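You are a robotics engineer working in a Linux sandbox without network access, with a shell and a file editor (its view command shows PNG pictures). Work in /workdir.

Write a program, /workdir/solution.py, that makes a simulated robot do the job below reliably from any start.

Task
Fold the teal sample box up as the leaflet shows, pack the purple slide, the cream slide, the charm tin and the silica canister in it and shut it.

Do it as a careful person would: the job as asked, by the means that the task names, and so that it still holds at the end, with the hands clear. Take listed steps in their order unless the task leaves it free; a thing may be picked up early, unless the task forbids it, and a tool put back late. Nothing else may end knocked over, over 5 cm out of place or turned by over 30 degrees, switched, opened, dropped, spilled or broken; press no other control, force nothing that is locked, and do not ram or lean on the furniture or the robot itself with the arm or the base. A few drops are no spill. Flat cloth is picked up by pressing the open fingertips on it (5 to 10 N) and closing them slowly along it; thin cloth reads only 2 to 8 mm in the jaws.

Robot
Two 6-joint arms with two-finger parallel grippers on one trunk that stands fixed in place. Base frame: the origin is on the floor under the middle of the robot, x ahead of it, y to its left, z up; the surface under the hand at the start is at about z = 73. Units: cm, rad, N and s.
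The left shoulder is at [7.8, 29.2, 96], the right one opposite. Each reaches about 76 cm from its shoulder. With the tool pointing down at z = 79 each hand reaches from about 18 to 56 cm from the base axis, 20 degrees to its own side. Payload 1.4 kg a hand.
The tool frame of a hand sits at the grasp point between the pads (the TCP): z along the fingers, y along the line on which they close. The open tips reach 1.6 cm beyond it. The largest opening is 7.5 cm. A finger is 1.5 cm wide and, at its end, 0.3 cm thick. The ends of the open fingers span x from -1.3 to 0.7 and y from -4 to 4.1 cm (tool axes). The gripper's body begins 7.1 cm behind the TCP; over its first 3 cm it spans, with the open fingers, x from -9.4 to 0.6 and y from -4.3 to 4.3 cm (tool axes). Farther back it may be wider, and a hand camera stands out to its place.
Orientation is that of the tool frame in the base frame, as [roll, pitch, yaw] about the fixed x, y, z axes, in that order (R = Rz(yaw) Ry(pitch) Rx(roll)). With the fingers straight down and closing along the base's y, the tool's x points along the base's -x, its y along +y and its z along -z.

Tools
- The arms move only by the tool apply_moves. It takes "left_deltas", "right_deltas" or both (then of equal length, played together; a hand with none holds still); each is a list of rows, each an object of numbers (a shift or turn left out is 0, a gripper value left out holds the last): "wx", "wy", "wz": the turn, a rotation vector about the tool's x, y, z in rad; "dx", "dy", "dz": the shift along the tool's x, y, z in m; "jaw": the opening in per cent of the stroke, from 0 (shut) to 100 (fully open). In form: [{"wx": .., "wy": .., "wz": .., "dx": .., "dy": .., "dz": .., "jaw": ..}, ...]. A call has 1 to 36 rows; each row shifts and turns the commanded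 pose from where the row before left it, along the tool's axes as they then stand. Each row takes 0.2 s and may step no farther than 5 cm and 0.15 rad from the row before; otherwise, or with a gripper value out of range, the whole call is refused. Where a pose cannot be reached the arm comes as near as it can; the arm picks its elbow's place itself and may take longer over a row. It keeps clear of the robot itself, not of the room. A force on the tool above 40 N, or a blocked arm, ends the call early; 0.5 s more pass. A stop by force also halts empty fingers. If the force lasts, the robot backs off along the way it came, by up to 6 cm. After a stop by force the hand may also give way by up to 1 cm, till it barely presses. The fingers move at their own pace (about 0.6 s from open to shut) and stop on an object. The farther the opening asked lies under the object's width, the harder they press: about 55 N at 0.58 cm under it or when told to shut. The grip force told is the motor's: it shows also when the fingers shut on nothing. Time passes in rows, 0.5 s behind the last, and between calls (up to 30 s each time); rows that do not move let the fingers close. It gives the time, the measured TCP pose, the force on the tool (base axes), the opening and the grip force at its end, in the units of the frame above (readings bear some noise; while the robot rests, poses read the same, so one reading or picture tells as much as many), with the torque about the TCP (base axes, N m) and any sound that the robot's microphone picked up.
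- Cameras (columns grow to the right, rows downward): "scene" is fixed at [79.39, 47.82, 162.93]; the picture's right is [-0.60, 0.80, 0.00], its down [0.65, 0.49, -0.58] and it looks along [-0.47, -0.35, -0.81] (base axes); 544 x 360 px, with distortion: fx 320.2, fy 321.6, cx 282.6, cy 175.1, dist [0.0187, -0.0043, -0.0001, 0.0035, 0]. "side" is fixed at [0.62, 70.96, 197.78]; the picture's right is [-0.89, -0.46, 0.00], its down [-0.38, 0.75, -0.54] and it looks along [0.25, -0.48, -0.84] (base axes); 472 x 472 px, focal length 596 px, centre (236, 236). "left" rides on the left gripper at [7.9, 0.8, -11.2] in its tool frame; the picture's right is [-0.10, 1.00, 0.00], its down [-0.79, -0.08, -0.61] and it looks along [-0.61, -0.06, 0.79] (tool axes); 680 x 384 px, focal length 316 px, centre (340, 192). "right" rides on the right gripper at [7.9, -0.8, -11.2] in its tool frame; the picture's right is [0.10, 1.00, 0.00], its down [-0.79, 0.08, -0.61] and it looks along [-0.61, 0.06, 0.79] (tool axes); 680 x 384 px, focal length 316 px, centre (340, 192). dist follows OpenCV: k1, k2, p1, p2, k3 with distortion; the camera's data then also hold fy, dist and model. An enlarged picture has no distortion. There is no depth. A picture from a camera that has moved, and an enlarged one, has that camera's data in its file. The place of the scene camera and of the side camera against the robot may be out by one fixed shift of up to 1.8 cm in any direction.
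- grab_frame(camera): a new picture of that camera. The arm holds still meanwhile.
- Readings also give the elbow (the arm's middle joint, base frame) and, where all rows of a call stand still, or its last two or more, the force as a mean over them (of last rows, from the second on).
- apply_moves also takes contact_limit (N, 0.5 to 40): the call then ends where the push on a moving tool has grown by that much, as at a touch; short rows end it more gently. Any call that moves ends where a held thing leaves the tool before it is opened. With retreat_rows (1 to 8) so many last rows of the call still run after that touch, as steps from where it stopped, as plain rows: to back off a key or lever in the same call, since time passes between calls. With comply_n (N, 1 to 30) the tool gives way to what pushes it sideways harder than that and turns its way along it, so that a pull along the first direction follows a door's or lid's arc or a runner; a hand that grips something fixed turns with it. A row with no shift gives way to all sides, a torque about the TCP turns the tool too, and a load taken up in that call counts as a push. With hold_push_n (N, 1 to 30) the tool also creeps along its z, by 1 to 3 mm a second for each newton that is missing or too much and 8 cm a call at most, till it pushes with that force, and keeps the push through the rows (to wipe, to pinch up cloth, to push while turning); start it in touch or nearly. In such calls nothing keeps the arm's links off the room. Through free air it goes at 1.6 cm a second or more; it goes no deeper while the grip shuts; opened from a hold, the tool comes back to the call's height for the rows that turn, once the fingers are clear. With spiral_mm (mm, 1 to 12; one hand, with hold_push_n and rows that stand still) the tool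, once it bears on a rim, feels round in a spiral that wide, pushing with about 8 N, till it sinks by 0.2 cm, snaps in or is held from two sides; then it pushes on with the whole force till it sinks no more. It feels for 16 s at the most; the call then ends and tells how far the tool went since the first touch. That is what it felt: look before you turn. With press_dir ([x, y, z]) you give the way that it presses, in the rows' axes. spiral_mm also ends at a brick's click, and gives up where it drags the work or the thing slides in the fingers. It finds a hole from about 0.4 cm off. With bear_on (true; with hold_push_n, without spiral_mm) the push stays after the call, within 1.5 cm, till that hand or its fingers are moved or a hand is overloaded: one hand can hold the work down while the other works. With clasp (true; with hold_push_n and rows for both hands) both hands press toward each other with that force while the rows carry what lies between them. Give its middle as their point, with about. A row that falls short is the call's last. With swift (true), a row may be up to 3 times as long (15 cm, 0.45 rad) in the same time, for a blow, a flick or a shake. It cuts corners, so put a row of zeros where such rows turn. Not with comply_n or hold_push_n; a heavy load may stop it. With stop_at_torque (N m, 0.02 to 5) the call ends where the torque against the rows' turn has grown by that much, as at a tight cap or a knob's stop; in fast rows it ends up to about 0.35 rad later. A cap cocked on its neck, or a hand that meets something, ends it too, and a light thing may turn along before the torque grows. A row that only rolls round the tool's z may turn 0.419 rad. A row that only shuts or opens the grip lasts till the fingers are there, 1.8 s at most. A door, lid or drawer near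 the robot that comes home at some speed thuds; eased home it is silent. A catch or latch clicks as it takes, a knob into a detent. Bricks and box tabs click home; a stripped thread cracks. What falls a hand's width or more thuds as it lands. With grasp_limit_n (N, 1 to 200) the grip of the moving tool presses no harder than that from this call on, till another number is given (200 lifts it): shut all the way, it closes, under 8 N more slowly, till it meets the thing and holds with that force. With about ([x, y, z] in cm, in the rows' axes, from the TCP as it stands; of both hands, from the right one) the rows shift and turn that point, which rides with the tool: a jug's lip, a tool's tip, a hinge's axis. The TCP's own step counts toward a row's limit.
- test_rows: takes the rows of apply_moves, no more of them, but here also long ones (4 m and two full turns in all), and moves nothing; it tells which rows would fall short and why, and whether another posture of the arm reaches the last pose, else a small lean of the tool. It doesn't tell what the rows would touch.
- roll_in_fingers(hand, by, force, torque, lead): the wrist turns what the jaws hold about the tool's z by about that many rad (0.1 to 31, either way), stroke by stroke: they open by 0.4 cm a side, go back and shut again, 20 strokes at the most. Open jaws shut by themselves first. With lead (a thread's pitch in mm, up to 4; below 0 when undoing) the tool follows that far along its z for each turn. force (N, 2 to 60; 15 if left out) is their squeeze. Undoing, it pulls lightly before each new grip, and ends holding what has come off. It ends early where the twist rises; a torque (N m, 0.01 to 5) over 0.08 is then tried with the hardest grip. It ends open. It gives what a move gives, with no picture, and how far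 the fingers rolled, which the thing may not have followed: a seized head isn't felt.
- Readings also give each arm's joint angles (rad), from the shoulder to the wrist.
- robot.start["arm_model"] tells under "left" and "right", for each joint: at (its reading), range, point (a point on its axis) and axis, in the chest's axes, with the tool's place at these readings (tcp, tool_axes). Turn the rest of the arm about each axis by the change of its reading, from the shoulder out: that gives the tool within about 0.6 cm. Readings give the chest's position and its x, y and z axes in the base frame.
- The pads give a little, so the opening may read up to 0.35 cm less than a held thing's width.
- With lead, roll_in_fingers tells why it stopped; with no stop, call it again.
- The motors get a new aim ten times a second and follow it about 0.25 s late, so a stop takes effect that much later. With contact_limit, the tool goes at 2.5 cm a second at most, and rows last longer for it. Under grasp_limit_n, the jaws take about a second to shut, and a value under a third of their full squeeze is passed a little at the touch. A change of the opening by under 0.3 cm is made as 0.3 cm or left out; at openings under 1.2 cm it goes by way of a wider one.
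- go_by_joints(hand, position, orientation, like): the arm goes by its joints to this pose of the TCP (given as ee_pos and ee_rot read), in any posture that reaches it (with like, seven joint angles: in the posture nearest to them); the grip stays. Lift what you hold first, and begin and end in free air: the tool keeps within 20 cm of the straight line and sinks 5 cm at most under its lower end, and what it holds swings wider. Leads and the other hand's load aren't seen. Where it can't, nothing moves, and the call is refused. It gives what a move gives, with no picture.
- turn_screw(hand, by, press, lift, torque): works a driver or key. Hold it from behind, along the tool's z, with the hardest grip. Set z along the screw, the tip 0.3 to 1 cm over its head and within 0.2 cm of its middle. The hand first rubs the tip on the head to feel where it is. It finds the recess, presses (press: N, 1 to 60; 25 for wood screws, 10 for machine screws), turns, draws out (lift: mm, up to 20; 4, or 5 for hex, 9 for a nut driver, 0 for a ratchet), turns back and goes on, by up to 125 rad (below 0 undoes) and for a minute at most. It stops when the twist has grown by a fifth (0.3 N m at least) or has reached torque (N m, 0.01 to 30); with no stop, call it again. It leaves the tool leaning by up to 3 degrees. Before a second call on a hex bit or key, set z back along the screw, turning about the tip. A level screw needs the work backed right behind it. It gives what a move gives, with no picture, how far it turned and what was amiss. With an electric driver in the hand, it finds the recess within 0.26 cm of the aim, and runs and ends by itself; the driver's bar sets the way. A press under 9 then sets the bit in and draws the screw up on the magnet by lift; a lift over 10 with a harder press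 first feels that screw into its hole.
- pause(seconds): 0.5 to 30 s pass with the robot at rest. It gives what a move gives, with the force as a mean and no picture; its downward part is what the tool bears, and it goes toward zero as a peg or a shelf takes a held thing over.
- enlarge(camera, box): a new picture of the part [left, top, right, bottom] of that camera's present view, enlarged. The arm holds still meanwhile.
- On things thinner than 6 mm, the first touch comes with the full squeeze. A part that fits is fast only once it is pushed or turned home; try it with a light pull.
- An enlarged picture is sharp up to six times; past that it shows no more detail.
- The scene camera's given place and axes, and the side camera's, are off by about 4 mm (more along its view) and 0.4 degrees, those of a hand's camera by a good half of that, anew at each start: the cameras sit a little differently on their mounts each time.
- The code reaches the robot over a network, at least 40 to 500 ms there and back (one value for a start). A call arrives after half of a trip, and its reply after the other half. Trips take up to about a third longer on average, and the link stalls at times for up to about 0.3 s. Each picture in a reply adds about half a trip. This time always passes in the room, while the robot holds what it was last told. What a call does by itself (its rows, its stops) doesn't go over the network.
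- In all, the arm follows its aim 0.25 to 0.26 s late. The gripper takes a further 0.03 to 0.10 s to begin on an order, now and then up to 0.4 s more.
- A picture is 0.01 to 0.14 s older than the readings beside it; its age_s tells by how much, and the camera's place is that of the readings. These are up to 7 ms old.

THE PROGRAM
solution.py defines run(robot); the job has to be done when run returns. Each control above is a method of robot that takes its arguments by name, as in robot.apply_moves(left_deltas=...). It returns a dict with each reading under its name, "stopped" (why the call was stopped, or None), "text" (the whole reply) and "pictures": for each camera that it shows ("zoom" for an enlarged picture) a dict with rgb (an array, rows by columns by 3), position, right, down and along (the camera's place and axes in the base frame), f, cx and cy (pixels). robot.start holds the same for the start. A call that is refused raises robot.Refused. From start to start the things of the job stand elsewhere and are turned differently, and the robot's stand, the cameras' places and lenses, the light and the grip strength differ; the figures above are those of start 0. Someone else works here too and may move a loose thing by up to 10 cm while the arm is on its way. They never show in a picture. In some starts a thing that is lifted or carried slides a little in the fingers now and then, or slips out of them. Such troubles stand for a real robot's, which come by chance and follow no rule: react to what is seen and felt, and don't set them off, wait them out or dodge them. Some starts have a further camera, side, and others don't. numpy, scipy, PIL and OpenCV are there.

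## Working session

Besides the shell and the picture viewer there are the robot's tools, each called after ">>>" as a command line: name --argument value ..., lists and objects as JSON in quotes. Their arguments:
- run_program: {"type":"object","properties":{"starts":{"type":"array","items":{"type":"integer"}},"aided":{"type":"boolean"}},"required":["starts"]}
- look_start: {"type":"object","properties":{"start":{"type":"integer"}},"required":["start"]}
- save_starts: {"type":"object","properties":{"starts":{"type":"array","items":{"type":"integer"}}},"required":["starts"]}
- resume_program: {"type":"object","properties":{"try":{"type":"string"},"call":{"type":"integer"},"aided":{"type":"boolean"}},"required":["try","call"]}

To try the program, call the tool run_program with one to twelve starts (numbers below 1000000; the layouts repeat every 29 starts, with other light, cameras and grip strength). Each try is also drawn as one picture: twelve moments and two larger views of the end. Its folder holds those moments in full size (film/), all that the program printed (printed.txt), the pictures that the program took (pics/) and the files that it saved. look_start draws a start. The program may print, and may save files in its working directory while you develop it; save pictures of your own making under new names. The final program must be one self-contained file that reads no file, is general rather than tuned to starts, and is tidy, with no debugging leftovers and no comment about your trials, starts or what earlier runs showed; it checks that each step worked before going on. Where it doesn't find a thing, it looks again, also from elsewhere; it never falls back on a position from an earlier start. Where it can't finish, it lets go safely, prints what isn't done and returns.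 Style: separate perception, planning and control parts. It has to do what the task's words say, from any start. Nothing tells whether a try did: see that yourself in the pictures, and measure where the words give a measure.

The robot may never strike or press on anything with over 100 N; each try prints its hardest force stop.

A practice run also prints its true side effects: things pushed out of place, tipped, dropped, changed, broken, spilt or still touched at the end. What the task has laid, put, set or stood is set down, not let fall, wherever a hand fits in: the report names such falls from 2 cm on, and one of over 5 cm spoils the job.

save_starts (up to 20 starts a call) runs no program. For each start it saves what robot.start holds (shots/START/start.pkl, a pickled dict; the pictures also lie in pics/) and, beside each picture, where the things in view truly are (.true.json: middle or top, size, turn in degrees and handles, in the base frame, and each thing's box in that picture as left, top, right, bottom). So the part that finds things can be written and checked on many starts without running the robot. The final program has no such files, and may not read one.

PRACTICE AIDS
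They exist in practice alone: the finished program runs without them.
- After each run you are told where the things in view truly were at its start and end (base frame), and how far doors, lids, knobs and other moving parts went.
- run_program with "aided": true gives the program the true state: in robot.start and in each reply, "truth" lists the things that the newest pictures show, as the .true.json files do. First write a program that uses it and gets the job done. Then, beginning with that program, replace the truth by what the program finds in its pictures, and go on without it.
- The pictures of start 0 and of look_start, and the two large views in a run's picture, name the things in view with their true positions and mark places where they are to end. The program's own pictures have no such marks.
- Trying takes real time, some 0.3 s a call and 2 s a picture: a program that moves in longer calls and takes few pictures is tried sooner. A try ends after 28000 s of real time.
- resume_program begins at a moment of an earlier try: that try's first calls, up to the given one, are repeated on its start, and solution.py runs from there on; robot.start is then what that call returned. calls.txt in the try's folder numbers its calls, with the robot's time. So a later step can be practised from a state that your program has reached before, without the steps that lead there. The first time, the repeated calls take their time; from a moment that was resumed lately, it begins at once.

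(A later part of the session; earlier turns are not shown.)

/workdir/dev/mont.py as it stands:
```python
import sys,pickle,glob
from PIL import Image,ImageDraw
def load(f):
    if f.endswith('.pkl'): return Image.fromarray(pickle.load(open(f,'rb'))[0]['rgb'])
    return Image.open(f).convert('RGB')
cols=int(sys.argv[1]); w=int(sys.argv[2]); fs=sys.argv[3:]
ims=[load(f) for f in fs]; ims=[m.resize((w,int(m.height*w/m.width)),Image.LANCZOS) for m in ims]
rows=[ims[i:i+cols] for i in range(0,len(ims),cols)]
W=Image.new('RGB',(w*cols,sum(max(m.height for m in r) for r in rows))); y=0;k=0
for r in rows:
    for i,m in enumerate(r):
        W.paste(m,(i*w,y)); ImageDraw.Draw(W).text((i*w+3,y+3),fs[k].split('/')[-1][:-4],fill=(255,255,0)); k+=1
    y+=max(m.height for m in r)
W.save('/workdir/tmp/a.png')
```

View /workdir/runs/141_start1178/film.png

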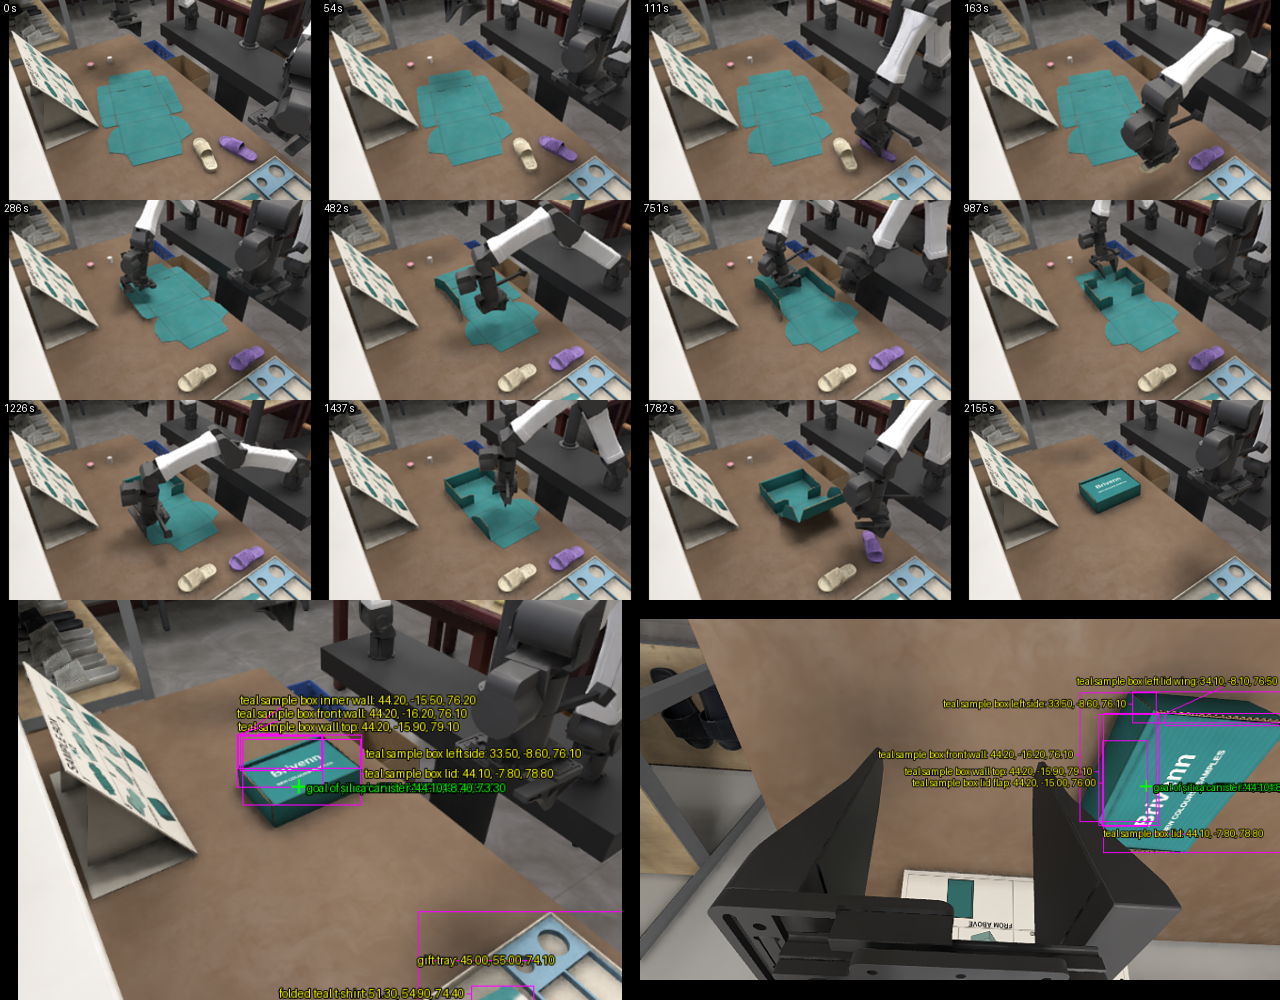

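View /workdir/runs/141_start1182/film.png

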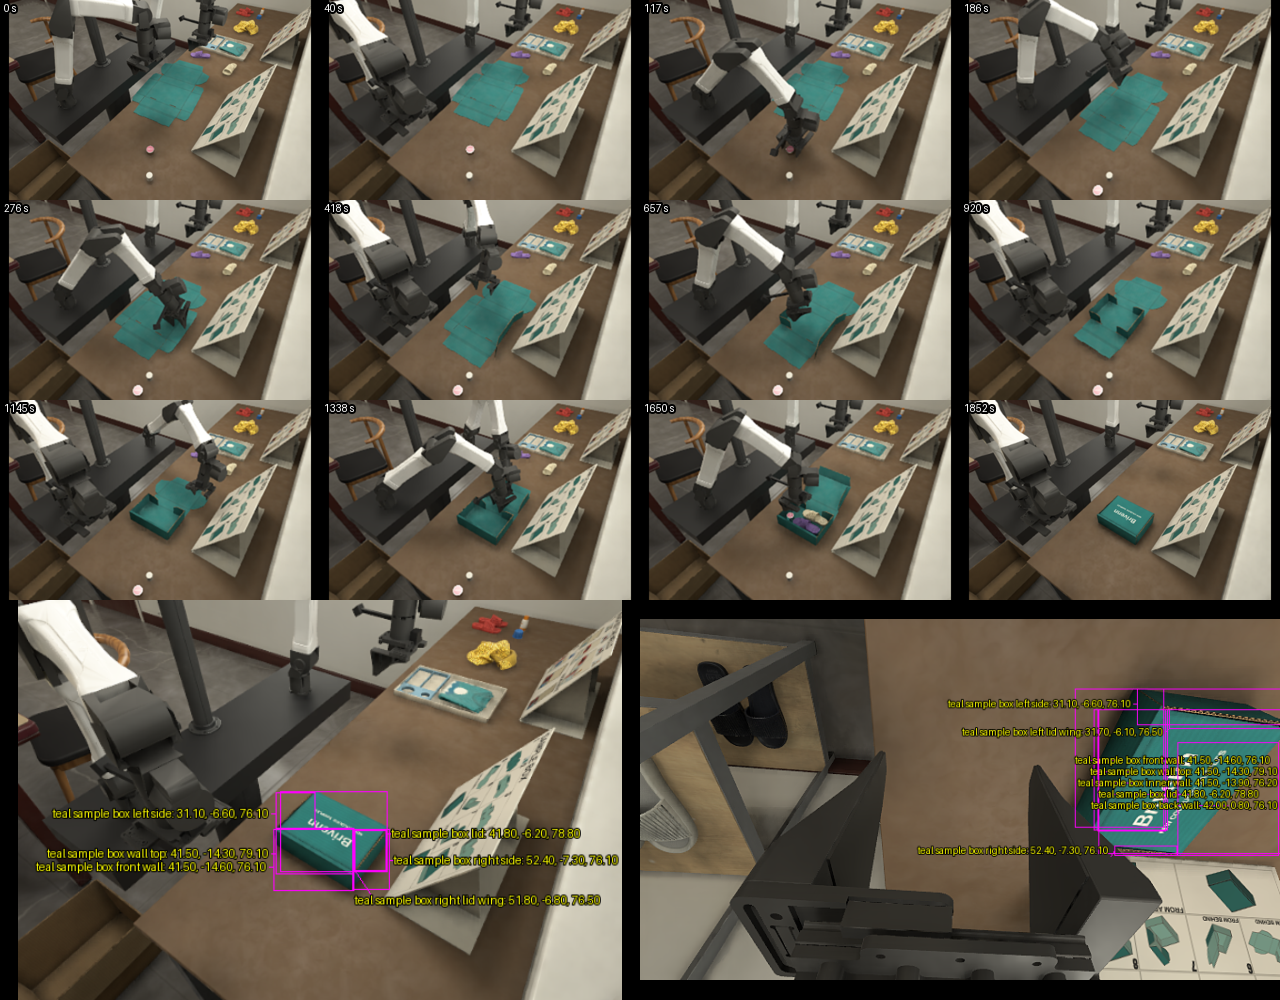

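```bash
cd /workdir; python dev/mont.py 3 420 runs/141_start1178/pics/{729_right,740_right,748_left}.png runs/141_start1182/pics/{636_right,639_right,652_left}.png; sed -n 1,40p solution.py; grep -n "def run" -A45 solution.py | tail -90
```

```text
"""Folds the teal sample box, packs the four samples into it and shuts it.

Parts: geometry (frames, the box, the arms), perception, planning, control and the task itself.
Lengths are in cm, forces in N; angles are in degrees except for joint angles and rotation vectors.
"""
import contextlib
import copy
import itertools
import math
import re
from dataclasses import dataclass, replace
from functools import partial

import cv2
import numpy as np
from scipy.spatial import cKDTree
from scipy.spatial.transform import Rotation

HANDS = ("left", "right")
TABLE = 73.0
EX, EY, EZ = np.eye(3)


class Unfinished(Exception):
    """A step could not be brought to its end."""


def other(hand):
    return HANDS[1 - HANDS.index(hand)]


# ======================================================================================================
# Geometry: frames
# ======================================================================================================

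def unit(v):
    v = np.asarray(v, float)
    return v / np.linalg.norm(v, axis=-1, keepdims=True)


2609:def run(robot):
2610-    job = Job(robot)
2611-    steps = job.steps()
2612-    try:
2613-        while steps:
2614-            steps[0][1]()
2615-            steps.pop(0)
2616-        print("The box is folded, packed and shut.")
2617-    except Exception as trouble:  # whatever ends the job early, the hands still let go
2618-        print(f"Stopped: {trouble}. Not done: {', '.join(name for name, _ in steps)}.")
2619-    job.withdraw()
```

View /workdir/tmp/a.png

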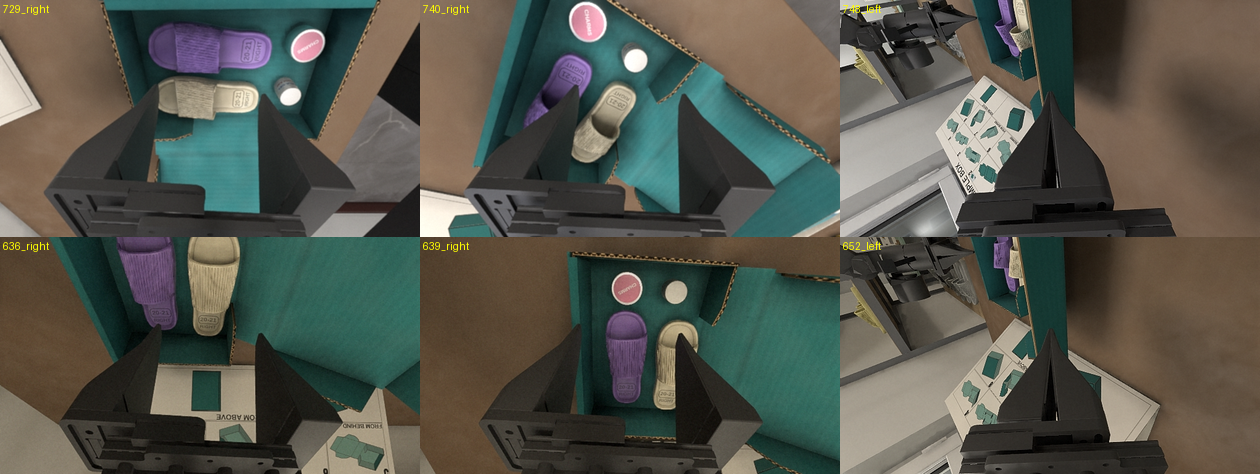

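>>> run_program --starts '[1168,1170,1174,1179,1183,1175,1162,1164]' --aided false

```text
start 1168: the program ran to its end; ended at 1932 s after 624 calls; force stops 1, the hardest at 40 N; side effects: none; picture: runs/142_start1168/film.png
truly, at the start (base frame, cm): teal sample box middle [45.9, -2.9, 73.1], turned -170.0 degrees; purple slide middle [39.2, 28.6, 75.2], turned 152.0 degrees; teal sample box inside top [46.0, -3.1, 73.3], turned -170.0 degrees; cream slide middle [69.6, 29.7, 75.2], turned -18.0 degrees; charm tin middle [33.6, -37.3, 74.1], turned -136.0 degrees; silica canister middle [55.0, -44.3, 74.5], turned 54.0 degrees; teal sample box right front ear middle [30.7, 4.7, 73.1], turned to -0.0 degrees (shut 90.0, open 0.0); teal sample box wall top middle [43.5, 10.8, 73.1], turned to -0.0 degrees (shut 90.0, open 0.0); teal sample box front wall middle [44.0, 7.5, 73.1], turned to -0.0 degrees (shut 90.0, open 0.0); teal sample box inner wall middle [42.9, 13.9, 73.1], turned to -0.0 degrees (shut 90.0, open 0.0); teal sample box right side middle [32.6, -5.4, 73.1], turned to 0.0 degrees (shut 90.0, open 0.0); teal sample box right back ear middle [34.4, -15.5, 73.1], turned to 0.0 degrees (shut 90.0, open 0.0); teal sample box right lid wing middle [37.5, -25.9, 73.1], turned to 0.0 degrees (shut 90.0, open 0.0); teal sample box back wall middle [47.9, -13.4, 73.1], turned to -0.0 degrees (shut 90.0, open 0.0); teal sample box left front ear middle [57.5, 9.6, 73.1], turned to -0.0 degrees (shut 90.0, open 0.0); teal sample box lid middle [49.7, -23.3, 73.1], turned to -0.0 degrees (shut 90.0, open 0.0)
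truly, at the end (base frame, cm): teal sample box middle [42.1, 7.5, 73.1], turned -179.0 degrees; purple slide middle [43.9, 9.7, 75.5], turned 88.0 degrees; cream slide middle [44.7, 3.2, 75.5], turned 89.0 degrees; charm tin middle [34.6, 9.8, 74.4], turned -150.0 degrees; silica canister middle [34.6, 4.4, 74.8], turned -20.0 degrees; teal sample box right front ear middle [34.4, 14.8, 76.1], turned to 89.6 degrees (shut 90.0, open 0.0); teal sample box wall top middle [42.0, 14.9, 79.1], turned to 84.3 degrees (shut 90.0, open 0.0); teal sample box front wall middle [42.0, 15.2, 76.1], turned to 89.6 degrees (shut 90.0, open 0.0); teal sample box inner wall middle [42.1, 14.5, 76.2], turned to 95.0 degrees (shut 90.0, open 0.0); teal sample box lid flap middle [42.1, 14.0, 75.9], turned to 85.2 degrees (shut 90.0, open 0.0); teal sample box right side middle [31.5, 7.4, 76.1], turned to 90.8 degrees (shut 90.0, open 0.0); teal sample box right lid wing middle [32.1, 6.9, 76.5], turned to 93.6 degrees (shut 90.0, open 0.0); teal sample box left front ear middle [49.7, 15.0, 76.0], turned to 89.6 degrees (shut 90.0, open 0.0); teal sample box lid middle [42.2, 6.8, 78.7], turned to 94.6 degrees (shut 90.0, open 0.0); gift tray middle [50.0, 60.0, 74.1], turned -90.0 degrees; teal sample box right back ear middle [34.6, 0.1, 76.1], turned to 89.5 degrees (shut 90.0, open 0.0)
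truly, parts that move: teal sample box right front ear turns from 90 (shut) to 0 (open) degrees: -0 at the start, -38.9 to 172 on the way, 89.6 at the end; teal sample box wall top turns from 90 (shut) to 0 (open) degrees: -0 at the start, -0.1 to 88.8 on the way, 84.3 at the end; teal sample box front wall turns from 90 (shut) to 0 (open) degrees: -0 at the start, -0.2 to 90.6 on the way, 89.6 at the end; teal sample box inner wall turns from 90 (shut) to 0 (open) degrees: -0 at the start, -1.5 to 108.9 on the way, 95 at the end; teal sample box right side turns from 90 (shut) to 0 (open) degrees: 0 at the start, 0 to 138.4 on the way, 90.8 at the end; teal sample box right back ear turns from 90 (shut) to 0 (open) degrees: 0 at the start, -38.9 to 172 on the way, 89.5 at the end; teal sample box right lid wing turns from 90 (shut) to 0 (open) degrees: 0 at the start, 0 to 171.1 on the way, 93.6 at the end; teal sample box back wall turns from 90 (shut) to 0 (open) degrees: -0 at the start, -0.1 to 90.4 on the way, 88 at the end
The box is folded, packed and shut.

start 1170: the program ran to its end; ended at 1854 s after 648 calls; force stops 0; side effects: none; picture: runs/142_start1170/film.png
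truly, at the start (base frame, cm): teal sample box middle [48.9, 4.9, 73.1], turned 149.0 degrees; purple slide middle [50.3, 50.3, 75.2], turned 180.0 degrees; teal sample box inside top [48.8, 4.8, 73.3], turned 149.0 degrees; cream slide middle [69.5, 48.5, 75.2], turned 176.0 degrees; charm tin middle [50.1, -29.1, 74.1], turned 100.0 degrees; silica canister middle [57.1, -25.5, 74.5], turned 60.0 degrees; teal sample box lid flap middle [33.4, -21.1, 73.1], turned to -0.0 degrees (shut 90.0, open 0.0); teal sample box left lid wing middle [48.8, -19.5, 73.1], turned to 0.0 degrees (shut 90.0, open 0.0); teal sample box lid middle [38.3, -12.9, 73.1], turned to -0.0 degrees (shut 90.0, open 0.0); gift tray middle [50.0, 75.0, 74.1], turned -90.0 degrees; teal sample box right front ear middle [42.5, 20.7, 73.1], turned to -0.0 degrees (shut 90.0, open 0.0); teal sample box right lid wing middle [27.4, -6.8, 73.1], turned to 0.0 degrees (shut 90.0, open 0.0)
truly, at the end (base frame, cm): teal sample box middle [42.5, 9.1, 73.1], turned -179.0 degrees; purple slide middle [44.8, 11.2, 75.5], turned 91.0 degrees; teal sample box inside top [42.5, 9.0, 73.3], turned -179.0 degrees; cream slide middle [45.2, 4.7, 75.5], turned 91.0 degrees; charm tin middle [35.1, 10.8, 74.4], turned 114.0 degrees; silica canister middle [34.8, 5.9, 74.8], turned 179.0 degrees; teal sample box right front ear middle [34.6, 16.3, 76.1], turned to 89.6 degrees (shut 90.0, open 0.0); teal sample box wall top middle [42.3, 16.5, 79.1], turned to 83.6 degrees (shut 90.0, open 0.0); teal sample box front wall middle [42.3, 16.8, 76.1], turned to 89.6 degrees (shut 90.0, open 0.0); teal sample box inner wall middle [42.3, 16.1, 76.2], turned to 95.7 degrees (shut 90.0, open 0.0); teal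 sample box lid flap middle [42.3, 15.6, 75.9], turned to 85.1 degrees (shut 90.0, open 0.0); teal sample box right side middle [31.8, 8.9, 76.1], turned to 89.7 degrees (shut 90.0, open 0.0); teal sample box right lid wing middle [32.4, 8.5, 76.5], turned to 94.5 degrees (shut 90.0, open 0.0); teal sample box left front ear middle [50.1, 16.6, 76.1], turned to 89.6 degrees (shut 90.0, open 0.0); teal sample box lid middle [42.5, 8.4, 78.7], turned to 94.6 degrees (shut 90.0, open 0.0); teal sample box right back ear middle [34.9, 1.7, 76.1], turned to 89.8 degrees (shut 90.0, open 0.0)
truly, parts that move: teal sample box lid flap turns from 90 (shut) to 0 (open) degrees: -0 at the start, -0 to 103.6 on the way, 85.1 at the end; teal sample box left lid wing turns from 90 (shut) to 0 (open) degrees: 0 at the start, 0 to 172 on the way, 91.9 at the end; teal sample box lid turns from 90 (shut) to 0 (open) degrees: -0 at the start, -0.6 to 94.6 on the way, 94.6 at the end; teal sample box right front ear turns from 90 (shut) to 0 (open) degrees: -0 at the start, -12.4 to 172 on the way, 89.6 at the end; teal sample box right lid wing turns from 90 (shut) to 0 (open) degrees: 0 at the start, 0 to 172 on the way, 94.5 at the end; teal sample box back wall turns from 90 (shut) to 0 (open) degrees: -0 at the start, -0.1 to 90.4 on the way, 88 at the end; teal sample box left back ear turns from 90 (shut) to 0 (open) degrees: 0 at the start, -32.8 to 169.2 on the way, 89.5 at the end; teal sample box right side turns from 90 (shut) to 0 (open) degrees: 0 at the start, 0 to 138.8 on the way, 89.7 at the end
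The box is folded, packed and shut.

start 1174: the program ran to its end; ended at 1932 s after 607 calls; force stops 0; side effects: none; picture: runs/142_start1174/film.png
truly, at the start (base frame, cm): teal sample box middle [45.1, 4.3, 73.1], turned -144.0 degrees; purple slide middle [49.4, 43.4, 75.2], turned -153.0 degrees; teal sample box inside top [45.2, 4.1, 73.3], turned -144.0 degrees; cream slide middle [61.3, 31.7, 75.2], turned -168.0 degrees; charm tin middle [50.5, -33.4, 74.1], turned -116.0 degrees; silica canister middle [44.0, -31.8, 74.5], turned -48.0 degrees; teal sample box wall top middle [37.0, 15.6, 73.1], turned to -0.0 degrees (shut 90.0, open 0.0); teal sample box inner wall middle [35.1, 18.2, 73.1], turned to -0.0 degrees (shut 90.0, open 0.0); teal sample box front wall middle [38.9, 12.9, 73.1], turned to -0.0 degrees (shut 90.0, open 0.0); teal sample box right side middle [34.0, -3.6, 73.1], turned to 0.0 degrees (shut 90.0, open 0.0); teal sample box right back ear middle [40.0, -12.0, 73.1], turned to 0.0 degrees (shut 90.0, open 0.0); teal sample box right front ear middle [28.1, 4.7, 73.1], turned to -0.0 degrees (shut 90.0, open 0.0); teal sample box left front ear middle [50.2, 20.5, 73.1], turned to -0.0 degrees (shut 90.0, open 0.0); teal sample box right lid wing middle [47.3, -20.1, 73.1], turned to 0.0 degrees (shut 90.0, open 0.0); teal sample box back wall middle [51.3, -4.4, 73.1], turned to -0.0 degrees (shut 90.0, open 0.0); teal sample box left side middle [56.2, 12.2, 73.1], turned to 0.0 degrees (shut 90.0, open 0.0)
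truly, at the end (base frame, cm): teal sample box middle [43.7, 8.3, 73.1], turned -178.0 degrees; purple slide middle [45.5, 10.6, 75.5], turned -90.0 degrees; teal sample box inside top [43.7, 8.1, 73.3], turned -178.0 degrees; cream slide middle [46.0, 3.7, 75.5], turned 91.0 degrees; charm tin middle [36.6, 10.0, 74.4], turned 169.0 degrees; silica canister middle [36.8, 4.8, 74.8], turned 57.0 degrees; teal sample box right front ear middle [35.8, 15.4, 76.1], turned to 89.6 degrees (shut 90.0, open 0.0); teal sample box wall top middle [43.5, 15.7, 79.1], turned to 88.7 degrees (shut 90.0, open 0.0); teal sample box front wall middle [43.5, 16.0, 76.1], turned to 89.5 degrees (shut 90.0, open 0.0); teal sample box inner wall middle [43.5, 15.3, 76.2], turned to 90.6 degrees (shut 90.0, open 0.0); teal sample box lid flap middle [43.5, 14.8, 75.9], turned to 85.2 degrees (shut 90.0, open 0.0); teal sample box right side middle [33.1, 7.9, 76.1], turned to 89.7 degrees (shut 90.0, open 0.0); teal sample box right lid wing middle [33.8, 7.5, 76.5], turned to 95.2 degrees (shut 90.0, open 0.0); teal sample box left front ear middle [51.1, 15.9, 76.0], turned to 89.6 degrees (shut 90.0, open 0.0); teal sample box lid middle [43.8, 7.6, 78.7], turned to 94.6 degrees (shut 90.0, open 0.0); teal sample box right back ear middle [36.3, 0.7, 76.1], turned to 89.5 degrees (shut 90.0, open 0.0)
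truly, parts that move: teal sample box wall top turns from 90 (shut) to 0 (open) degrees: -0 at the start, -0.1 to 96.3 on the way, 88.7 at the end; teal sample box inner wall turns from 90 (shut) to 0 (open) degrees: -0 at the start, -0 to 101.1 on the way, 90.6 at the end; teal sample box front wall turns from 90 (shut) to 0 (open) degrees: -0 at the start, -0.7 to 90.7 on the way, 89.5 at the end; teal sample box right side turns from 90 (shut) to 0 (open) degrees: 0 at the start, 0 to 148.8 on the way, 89.7 at the end; teal sample box right back ear turns from 90 (shut) to 0 (open) degrees: 0 at the start, -38.1 to 172 on the way, 89.5 at the end; teal sample box right front ear turns from 90 (shut) to 0 (open) degrees: -0 at the start, -37.6 to 172 on the way, 89.6 at the end; teal sample box left front ear turns from 90 (shut) to 0 (open) degrees: -0 at the start, -48.3 to 172 on the way, 89.6 at the end; teal sample box right lid wing turns from 90 (shut) to 0 (open) degrees: 0 at the start, 0 to 172 on the way, 95.2 at the end
The box is folded, packed and shut.

start 1179: the program ran to its end; ended at 1943 s after 640 calls; force stops 0; side effects: none; picture: runs/142_start1179/film.png
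truly, at the start (base frame, cm): teal sample box middle [49.4, 12.1, 73.1], turned -172.0 degrees; purple slide middle [40.1, 41.7, 75.2], turned 119.0 degrees; teal sample box inside top [49.4, 11.9, 73.3], turned -172.0 degrees; cream slide middle [65.3, 37.4, 75.2], turned -34.0 degrees; charm tin middle [61.9, -25.0, 74.1], turned -92.0 degrees; silica canister middle [47.1, -27.4, 74.5], turned -43.0 degrees; teal sample box right front ear middle [34.5, 20.3, 73.1], turned to -0.0 degrees (shut 90.0, open 0.0); teal sample box right side middle [35.9, 10.2, 73.1], turned to 0.0 degrees (shut 90.0, open 0.0); teal sample box right back ear middle [37.4, 0.0, 73.1], turned to 0.0 degrees (shut 90.0, open 0.0); teal sample box right lid wing middle [40.0, -10.5, 73.1], turned to 0.0 degrees (shut 90.0, open 0.0); teal sample box front wall middle [47.9, 22.6, 73.1], turned to -0.0 degrees (shut 90.0, open 0.0); teal sample box wall top middle [47.5, 25.8, 73.1], turned to -0.0 degrees (shut 90.0, open 0.0); teal sample box inner wall middle [47.0, 29.0, 73.1], turned to -0.0 degrees (shut 90.0, open 0.0); teal sample box lid middle [52.3, -8.5, 73.1], turned to 0.0 degrees (shut 90.0, open 0.0); teal sample box back wall middle [50.9, 1.5, 73.1], turned to -0.0 degrees (shut 90.0, open 0.0); teal sample box lid flap middle [53.6, -18.0, 73.1], turned to -0.0 degrees (shut 90.0, open 0.0)
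truly, at the end (base frame, cm): teal sample box middle [45.3, 8.8, 73.1], turned -178.0 degrees; purple slide middle [47.6, 10.9, 75.5], turned 89.0 degrees; teal sample box inside top [45.3, 8.6, 73.3], turned -178.0 degrees; cream slide middle [47.1, 5.0, 75.5], turned -90.0 degrees; charm tin middle [38.0, 10.5, 74.4], turned -91.0 degrees; silica canister middle [38.0, 5.6, 74.8], turned 17.0 degrees; teal sample box right front ear middle [37.4, 15.9, 76.1], turned to 89.6 degrees (shut 90.0, open 0.0); teal sample box wall top middle [45.0, 16.1, 79.1], turned to 87.9 degrees (shut 90.0, open 0.0); teal sample box front wall middle [45.0, 16.5, 76.1], turned to 89.5 degrees (shut 90.0, open 0.0); teal sample box inner wall middle [45.0, 15.8, 76.2], turned to 91.4 degrees (shut 90.0, open 0.0); teal sample box lid flap middle [45.1, 15.3, 75.9], turned to 85.2 degrees (shut 90.0, open 0.0); teal sample box right side middle [34.7, 8.5, 76.1], turned to 90.8 degrees (shut 90.0, open 0.0); teal sample box right lid wing middle [35.2, 8.0, 76.5], turned to 94.4 degrees (shut 90.0, open 0.0); teal sample box lid middle [45.3, 8.1, 78.7], turned to 94.6 degrees (shut 90.0, open 0.0); teal sample box left front ear middle [52.7, 16.4, 76.1], turned to 89.6 degrees (shut 90.0, open 0.0); teal sample box right back ear middle [37.8, 1.2, 76.1], turned to 89.5 degrees (shut 90.0, open 0.0)
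truly, parts that move: teal sample box right front ear turns from 90 (shut) to 0 (open) degrees: -0 at the start, -39.5 to 172 on the way, 89.6 at the end; teal sample box right side turns from 90 (shut) to 0 (open) degrees: 0 at the start, 0 to 139 on the way, 90.8 at the end; teal sample box right back ear turns from 90 (shut) to 0 (open) degrees: 0 at the start, -39.4 to 172 on the way, 89.5 at the end; teal sample box right lid wing turns from 90 (shut) to 0 (open) degrees: 0 at the start, 0 to 172 on the way, 94.4 at the end; teal sample box front wall turns from 90 (shut) to 0 (open) degrees: -0 at the start, -0.2 to 90.5 on the way, 89.5 at the end; teal sample box wall top turns from 90 (shut) to 0 (open) degrees: -0 at the start, -0.1 to 93 on the way, 87.9 at the end; teal sample box inner wall turns from 90 (shut) to 0 (open) degrees: -0 at the start, -0 to 109 on the way, 91.4 at the end; teal sample box lid turns from 90 (shut) to 0 (open) degrees: 0 at the start, -0.9 to 94.6 on the way, 94.6 at the end
The box is folded, packed and shut.

start 1183: the program ran to its end; ended at 2105 s after 654 calls; force stops 0; side effects: none; picture: runs/142_start1183/film.png
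truly, at the start (base frame, cm): teal sample box middle [43.0, -4.1, 73.1], turned 168.0 degrees; purple slide middle [38.1, 27.5, 75.2], turned 36.0 degrees; teal sample box inside top [42.9, -4.3, 73.3], turned 168.0 degrees; cream slide middle [56.9, 30.1, 75.2], turned 48.0 degrees; charm tin middle [42.2, -45.7, 74.1], turned 133.0 degrees; silica canister middle [68.3, -42.7, 74.5], turned 55.0 degrees; teal sample box lid middle [38.7, -24.4, 73.1], turned to -0.0 degrees (shut 90.0, open 0.0); teal sample box right front ear middle [31.8, 8.7, 73.1], turned to -0.0 degrees (shut 90.0, open 0.0); teal sample box right lid wing middle [26.5, -22.2, 73.1], turned to 0.0 degrees (shut 90.0, open 0.0); teal sample box back wall middle [40.8, -14.5, 73.1], turned to -0.0 degrees (shut 90.0, open 0.0); teal sample box lid flap middle [36.8, -33.8, 73.1], turned to -0.0 degrees (shut 90.0, open 0.0); teal sample box right back ear middle [27.6, -11.4, 73.1], turned to 0.0 degrees (shut 90.0, open 0.0); teal sample box right side middle [29.7, -1.3, 73.1], turned to -0.0 degrees (shut 90.0, open 0.0); teal sample box front wall middle [45.2, 6.3, 73.1], turned to -0.0 degrees (shut 90.0, open 0.0); teal sample box wall top middle [45.8, 9.5, 73.1], turned to -0.0 degrees (shut 90.0, open 0.0); teal sample box inner wall middle [46.5, 12.7, 73.1], turned to -0.0 degrees (shut 90.0, open 0.0)
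truly, at the end (base frame, cm): teal sample box middle [41.3, 10.0, 73.1], turned -178.0 degrees; purple slide middle [42.8, 12.2, 75.5], turned 89.0 degrees; teal sample box inside top [41.3, 9.8, 73.3], turned -178.0 degrees; cream slide middle [44.2, 5.8, 75.5], turned 92.0 degrees; charm tin middle [33.7, 11.7, 74.4], turned 146.0 degrees; silica canister middle [34.2, 6.9, 74.8], turned 9.0 degrees; teal sample box right front ear middle [33.3, 17.0, 76.1], turned to 89.6 degrees (shut 90.0, open 0.0); teal sample box wall top middle [41.0, 17.3, 79.1], turned to 86.7 degrees (shut 90.0, open 0.0); teal sample box front wall middle [41.0, 17.6, 76.1], turned to 89.6 degrees (shut 90.0, open 0.0); teal sample box inner wall middle [41.0, 17.0, 76.2], turned to 93.7 degrees (shut 90.0, open 0.0); teal sample box lid flap middle [41.0, 16.5, 76.0], turned to 84.2 degrees (shut 90.0, open 0.0); teal sample box right side middle [30.7, 9.5, 76.1], turned to 90.7 degrees (shut 90.0, open 0.0); teal sample box right lid wing middle [31.3, 9.1, 76.5], turned to 95.4 degrees (shut 90.0, open 0.0); gift tray middle [50.0, 55.0, 74.1], turned -90.0 degrees; teal sample box left front ear middle [48.7, 17.6, 76.1], turned to 89.6 degrees (shut 90.0, open 0.0); teal sample box lid middle [41.3, 9.3, 78.8], turned to 94.3 degrees (shut 90.0, open 0.0)
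truly, parts that move: teal sample box lid turns from 90 (shut) to 0 (open) degrees: -0 at the start, -0.8 to 94.3 on the way, 94.3 at the end; teal sample box right front ear turns from 90 (shut) to 0 (open) degrees: -0 at the start, -38.2 to 172 on the way, 89.6 at the end; teal sample box right lid wing turns from 90 (shut) to 0 (open) degrees: 0 at the start, 0 to 172 on the way, 95.4 at the end; teal sample box back wall turns from 90 (shut) to 0 (open) degrees: -0 at the start, -0.1 to 90.5 on the way, 88 at the end; teal sample box lid flap turns from 90 (shut) to 0 (open) degrees: -0 at the start, -0 to 103.9 on the way, 84.2 at the end; teal sample box right back ear turns from 90 (shut) to 0 (open) degrees: 0 at the start, -38.2 to 172 on the way, 89.5 at the end; teal sample box right side turns from 90 (shut) to 0 (open) degrees: -0 at the start, -0 to 138.3 on the way, 90.7 at the end; teal sample box front wall turns from 90 (shut) to 0 (open) degrees: -0 at the start, -0.2 to 90.6 on the way, 89.6 at the end
The box is folded, packed and shut.

start 1175: the program ran to its end; ended at 1849 s after 642 calls; force stops 0; side effects: none; picture: runs/142_start1175/film.png
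truly, at the start (base frame, cm): teal sample box middle [42.6, -6.1, 73.1], turned 143.0 degrees; purple slide middle [40.1, 35.6, 75.2], turned 128.0 degrees; teal sample box inside top [42.5, -6.2, 73.3], turned 143.0 degrees; cream slide middle [58.3, 33.3, 75.2], turned -10.0 degrees; charm tin middle [48.9, -48.5, 74.1], turned -167.0 degrees; silica canister middle [50.2, -36.3, 74.5], turned -135.0 degrees; teal sample box right front ear middle [37.9, 10.3, 73.1], turned to -0.0 degrees (shut 90.0, open 0.0); teal sample box right side middle [31.7, 2.2, 73.1], turned to 0.0 degrees (shut 90.0, open 0.0); teal sample box back wall middle [36.2, -14.5, 73.1], turned to -0.0 degrees (shut 90.0, open 0.0); teal sample box lid middle [30.1, -22.6, 73.1], turned to -0.0 degrees (shut 90.0, open 0.0); teal sample box right lid wing middle [19.9, -15.4, 73.1], turned to 0.0 degrees (shut 90.0, open 0.0); teal sample box right back ear middle [25.5, -6.1, 73.1], turned to 0.0 degrees (shut 90.0, open 0.0); teal sample box lid flap middle [24.3, -30.3, 73.1], turned to 0.0 degrees (shut 90.0, open 0.0); teal sample box front wall middle [49.0, 2.4, 73.1], turned to -0.0 degrees (shut 90.0, open 0.0); teal sample box wall top middle [50.9, 5.1, 73.1], turned to -0.0 degrees (shut 90.0, open 0.0); teal sample box left lid wing middle [39.8, -30.4, 73.1], turned to 0.0 degrees (shut 90.0, open 0.0)
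truly, at the end (base frame, cm): teal sample box middle [40.4, 6.2, 73.1], turned 178.0 degrees; purple slide middle [42.9, 8.4, 75.5], turned 88.0 degrees; teal sample box inside top [40.4, 6.0, 73.3], turned 178.0 degrees; cream slide middle [42.7, 2.1, 75.5], turned -95.0 degrees; charm tin middle [32.5, 9.3, 74.4], turned -62.0 degrees; silica canister middle [32.8, 3.4, 74.8], turned 165.0 degrees; teal sample box wall top middle [40.6, 13.5, 79.1], turned to 83.0 degrees (shut 90.0, open 0.0); teal sample box right front ear middle [32.9, 13.7, 76.1], turned to 89.6 degrees (shut 90.0, open 0.0); teal sample box front wall middle [40.6, 13.9, 76.1], turned to 89.6 degrees (shut 90.0, open 0.0); teal sample box inner wall middle [40.6, 13.2, 76.2], turned to 97.3 degrees (shut 90.0, open 0.0); teal sample box lid flap middle [40.6, 12.8, 75.9], turned to 84.0 degrees (shut 90.0, open 0.0); teal sample box left front ear middle [48.3, 13.3, 76.1], turned to 89.6 degrees (shut 90.0, open 0.0); teal sample box right side middle [29.8, 6.5, 76.1], turned to 90.5 degrees (shut 90.0, open 0.0); teal sample box right lid wing middle [30.3, 6.0, 76.5], turned to 91.9 degrees (shut 90.0, open 0.0); teal sample box lid middle [40.4, 5.5, 78.7], turned to 94.6 degrees (shut 90.0, open 0.0); gift tray middle [45.0, 65.0, 74.1], turned -90.0 degrees
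truly, parts that move: teal sample box right front ear turns from 90 (shut) to 0 (open) degrees: -0 at the start, -138.4 to 172 on the way, 89.6 at the end; teal sample box right side turns from 90 (shut) to 0 (open) degrees: 0 at the start, 0 to 135.8 on the way, 90.5 at the end; teal sample box back wall turns from 90 (shut) to 0 (open) degrees: -0 at the start, -0.1 to 90.5 on the way, 88 at the end; teal sample box lid turns from 90 (shut) to 0 (open) degrees: -0 at the start, -0.8 to 94.6 on the way, 94.6 at the end; teal sample box right lid wing turns from 90 (shut) to 0 (open) degrees: 0 at the start, 0 to 170.9 on the way, 91.9 at the end; teal sample box right back ear turns from 90 (shut) to 0 (open) degrees: 0 at the start, -38.8 to 172 on the way, 89.5 at the end; teal sample box lid flap turns from 90 (shut) to 0 (open) degrees: 0 at the start, 0 to 107.1 on the way, 84 at the end; teal sample box front wall turns from 90 (shut) to 0 (open) degrees: -0 at the start, -0.2 to 90.7 on the way, 89.6 at the end
The box is folded, packed and shut.

start 1162: the program ran to its end; ended at 1771 s after 624 calls; force stops 0; side effects: none; picture: runs/142_start1162/film.png
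truly, at the start (base frame, cm): teal sample box middle [40.6, 3.1, 73.1], turned 144.0 degrees; purple slide middle [34.3, 33.4, 75.2], turned -147.0 degrees; teal sample box inside top [40.5, 3.0, 73.3], turned 144.0 degrees; cream slide middle [53.7, 33.9, 75.2], turned 83.0 degrees; charm tin middle [46.5, -37.5, 74.1], turned -114.0 degrees; silica canister middle [40.7, -39.0, 74.5], turned -165.0 degrees; teal sample box right side middle [29.6, 11.1, 73.1], turned to 0.0 degrees (shut 90.0, open 0.0); teal sample box lid middle [28.5, -13.7, 73.1], turned to -0.0 degrees (shut 90.0, open 0.0); teal sample box back wall middle [34.4, -5.5, 73.1], turned to -0.0 degrees (shut 90.0, open 0.0); teal sample box right front ear middle [35.6, 19.4, 73.1], turned to -0.0 degrees (shut 90.0, open 0.0); teal sample box left lid wing middle [38.4, -21.2, 73.1], turned to 0.0 degrees (shut 90.0, open 0.0); teal sample box right back ear middle [23.6, 2.8, 73.1], turned to 0.0 degrees (shut 90.0, open 0.0); teal sample box lid flap middle [22.9, -21.5, 73.1], turned to -0.0 degrees (shut 90.0, open 0.0); teal sample box left back ear middle [45.7, -13.2, 73.1], turned to 0.0 degrees (shut 90.0, open 0.0); teal sample box right lid wing middle [18.2, -6.7, 73.1], turned to 0.0 degrees (shut 90.0, open 0.0); teal sample box front wall middle [46.9, 11.7, 73.1], turned to -0.0 degrees (shut 90.0, open 0.0)
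truly, at the end (base frame, cm): teal sample box middle [43.0, 7.8, 73.1], turned -180.0 degrees; teal sample box inside top [43.0, 7.6, 73.3], turned -180.0 degrees; cream slide middle [45.6, 3.6, 75.5], turned 88.0 degrees; charm tin middle [35.4, 10.2, 74.4], turned -159.0 degrees; silica canister middle [35.6, 4.9, 74.8], turned -164.0 degrees; teal sample box wall top middle [42.9, 15.1, 79.1], turned to 82.2 degrees (shut 90.0, open 0.0); teal sample box right front ear middle [35.2, 15.1, 76.1], turned to 89.6 degrees (shut 90.0, open 0.0); teal sample box front wall middle [42.9, 15.4, 76.1], turned to 89.6 degrees (shut 90.0, open 0.0); teal sample box inner wall middle [42.9, 14.7, 76.2], turned to 97.0 degrees (shut 90.0, open 0.0); teal sample box lid flap middle [42.9, 14.3, 75.9], turned to 85.2 degrees (shut 90.0, open 0.0); teal sample box right side middle [32.3, 7.7, 76.1], turned to 89.7 degrees (shut 90.0, open 0.0); teal sample box right lid wing middle [32.8, 7.2, 76.5], turned to 92.3 degrees (shut 90.0, open 0.0); teal sample box left front ear middle [50.6, 15.2, 76.1], turned to 89.6 degrees (shut 90.0, open 0.0); teal sample box lid middle [43.0, 7.1, 78.7], turned to 94.6 degrees (shut 90.0, open 0.0); gift tray middle [45.0, 65.0, 74.1], turned -90.0 degrees; teal sample box right back ear middle [35.3, 0.4, 76.1], turned to 89.8 degrees (shut 90.0, open 0.0)
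truly, parts that move: teal sample box right side turns from 90 (shut) to 0 (open) degrees: 0 at the start, 0 to 136.7 on the way, 89.7 at the end; teal sample box lid turns from 90 (shut) to 0 (open) degrees: -0 at the start, -1 to 94.6 on the way, 94.6 at the end; teal sample box back wall turns from 90 (shut) to 0 (open) degrees: -0 at the start, -0.1 to 90.5 on the way, 88 at the end; teal sample box right front ear turns from 90 (shut) to 0 (open) degrees: -0 at the start, -10.6 to 172 on the way, 89.6 at the end; teal sample box left lid wing turns from 90 (shut) to 0 (open) degrees: 0 at the start, 0 to 170.6 on the way, 92.2 at the end; teal sample box right back ear turns from 90 (shut) to 0 (open) degrees: 0 at the start, -10.7 to 172 on the way, 89.8 at the end; teal sample box lid flap turns from 90 (shut) to 0 (open) degrees: -0 at the start, -0 to 102 on the way, 85.2 at the end; teal sample box left back ear turns from 90 (shut) to 0 (open) degrees: 0 at the start, -34.1 to 166.8 on the way, 89.5 at the end
The box is folded, packed and shut.

start 1164: the program ran to its end; ended at 1737 s after 570 calls; force stops 0; side effects: none; picture: runs/142_start1164/film.png
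truly, at the start (base frame, cm): teal sample box middle [41.2, 5.8, 73.1], turned -179.0 degrees; purple slide middle [29.1, 44.7, 75.2], turned -108.0 degrees; teal sample box inside top [41.2, 5.6, 73.3], turned -179.0 degrees; cream slide middle [52.5, 45.4, 75.2], turned 34.0 degrees; charm tin middle [26.9, -25.5, 74.1], turned 13.0 degrees; silica canister middle [43.0, -36.8, 74.5], turned 57.0 degrees; teal sample box right back ear middle [27.8, -4.7, 73.1], turned to 0.0 degrees (shut 90.0, open 0.0); teal sample box right front ear middle [27.5, 15.8, 73.1], turned to -0.0 degrees (shut 90.0, open 0.0); teal sample box right lid wing middle [29.1, -15.5, 73.1], turned to 0.0 degrees (shut 90.0, open 0.0); teal sample box right side middle [27.6, 5.6, 73.1], turned to 0.0 degrees (shut 90.0, open 0.0); teal sample box front wall middle [41.1, 16.4, 73.1], turned to -0.0 degrees (shut 90.0, open 0.0); teal sample box wall top middle [41.0, 19.7, 73.1], turned to -0.0 degrees (shut 90.0, open 0.0); teal sample box inner wall middle [41.0, 22.9, 73.1], turned to -0.0 degrees (shut 90.0, open 0.0); teal sample box back wall middle [41.4, -4.8, 73.1], turned to -0.0 degrees (shut 90.0, open 0.0); teal sample box lid middle [41.5, -14.9, 73.1], turned to -0.0 degrees (shut 90.0, open 0.0); teal sample box lid flap middle [41.7, -24.6, 73.1], turned to -0.0 degrees (shut 90.0, open 0.0)
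truly, at the end (base frame, cm): teal sample box middle [42.3, 8.0, 73.1], turned 179.0 degrees; purple slide middle [44.5, 9.9, 75.5], turned -93.0 degrees; teal sample box inside top [42.3, 7.9, 73.3], turned 179.0 degrees; cream slide middle [44.6, 3.9, 75.5], turned 89.0 degrees; charm tin middle [34.5, 10.1, 74.4], turned 59.0 degrees; silica canister middle [34.5, 5.2, 74.8], turned 57.0 degrees; teal sample box wall top middle [42.4, 15.4, 79.1], turned to 83.4 degrees (shut 90.0, open 0.0); teal sample box right front ear middle [34.7, 15.5, 76.1], turned to 89.6 degrees (shut 90.0, open 0.0); teal sample box front wall middle [42.4, 15.7, 76.1], turned to 89.6 degrees (shut 90.0, open 0.0); teal sample box inner wall middle [42.4, 15.0, 76.2], turned to 96.0 degrees (shut 90.0, open 0.0); teal sample box lid flap middle [42.4, 14.6, 75.9], turned to 85.1 degrees (shut 90.0, open 0.0); teal sample box left front ear middle [50.1, 15.3, 76.1], turned to 89.6 degrees (shut 90.0, open 0.0); teal sample box right side middle [31.7, 8.2, 76.1], turned to 89.7 degrees (shut 90.0, open 0.0); teal sample box right lid wing middle [32.3, 7.7, 76.5], turned to 93.0 degrees (shut 90.0, open 0.0); teal sample box lid middle [42.3, 7.3, 78.7], turned to 94.6 degrees (shut 90.0, open 0.0); teal sample box left lid wing middle [52.4, 7.5, 76.5], turned to 93.8 degrees (shut 90.0, open 0.0)
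truly, parts that move: teal sample box right back ear turns from 90 (shut) to 0 (open) degrees: 0 at the start, -35.7 to 172 on the way, 89.8 at the end; teal sample box right front ear turns from 90 (shut) to 0 (open) degrees: -0 at the start, -35.4 to 172 on the way, 89.6 at the end; teal sample box right lid wing turns from 90 (shut) to 0 (open) degrees: 0 at the start, 0 to 171.7 on the way, 93 at the end; teal sample box right side turns from 90 (shut) to 0 (open) degrees: 0 at the start, 0 to 149.3 on the way, 89.7 at the end; teal sample box front wall turns from 90 (shut) to 0 (open) degrees: -0 at the start, -0.2 to 90.6 on the way, 89.6 at the end; teal sample box wall top turns from 90 (shut) to 0 (open) degrees: -0 at the start, -0.3 to 93.6 on the way, 83.4 at the end; teal sample box inner wall turns from 90 (shut) to 0 (open) degrees: -0 at the start, -0 to 109.7 on the way, 96 at the end; teal sample box back wall turns from 90 (shut) to 0 (open) degrees: -0 at the start, -0.7 to 90.4 on the way, 88 at the end
The box is folded, packed and shut.
```

```bash
cd /workdir; python dev/mont.py 4 320 $(ls runs/142_start1162/pics/*.png | tail -11 | head -4) runs/142_start1175/film/0[3-9]*.png runs/142_start1175/film/11*.png
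```

```text
(no output)
```

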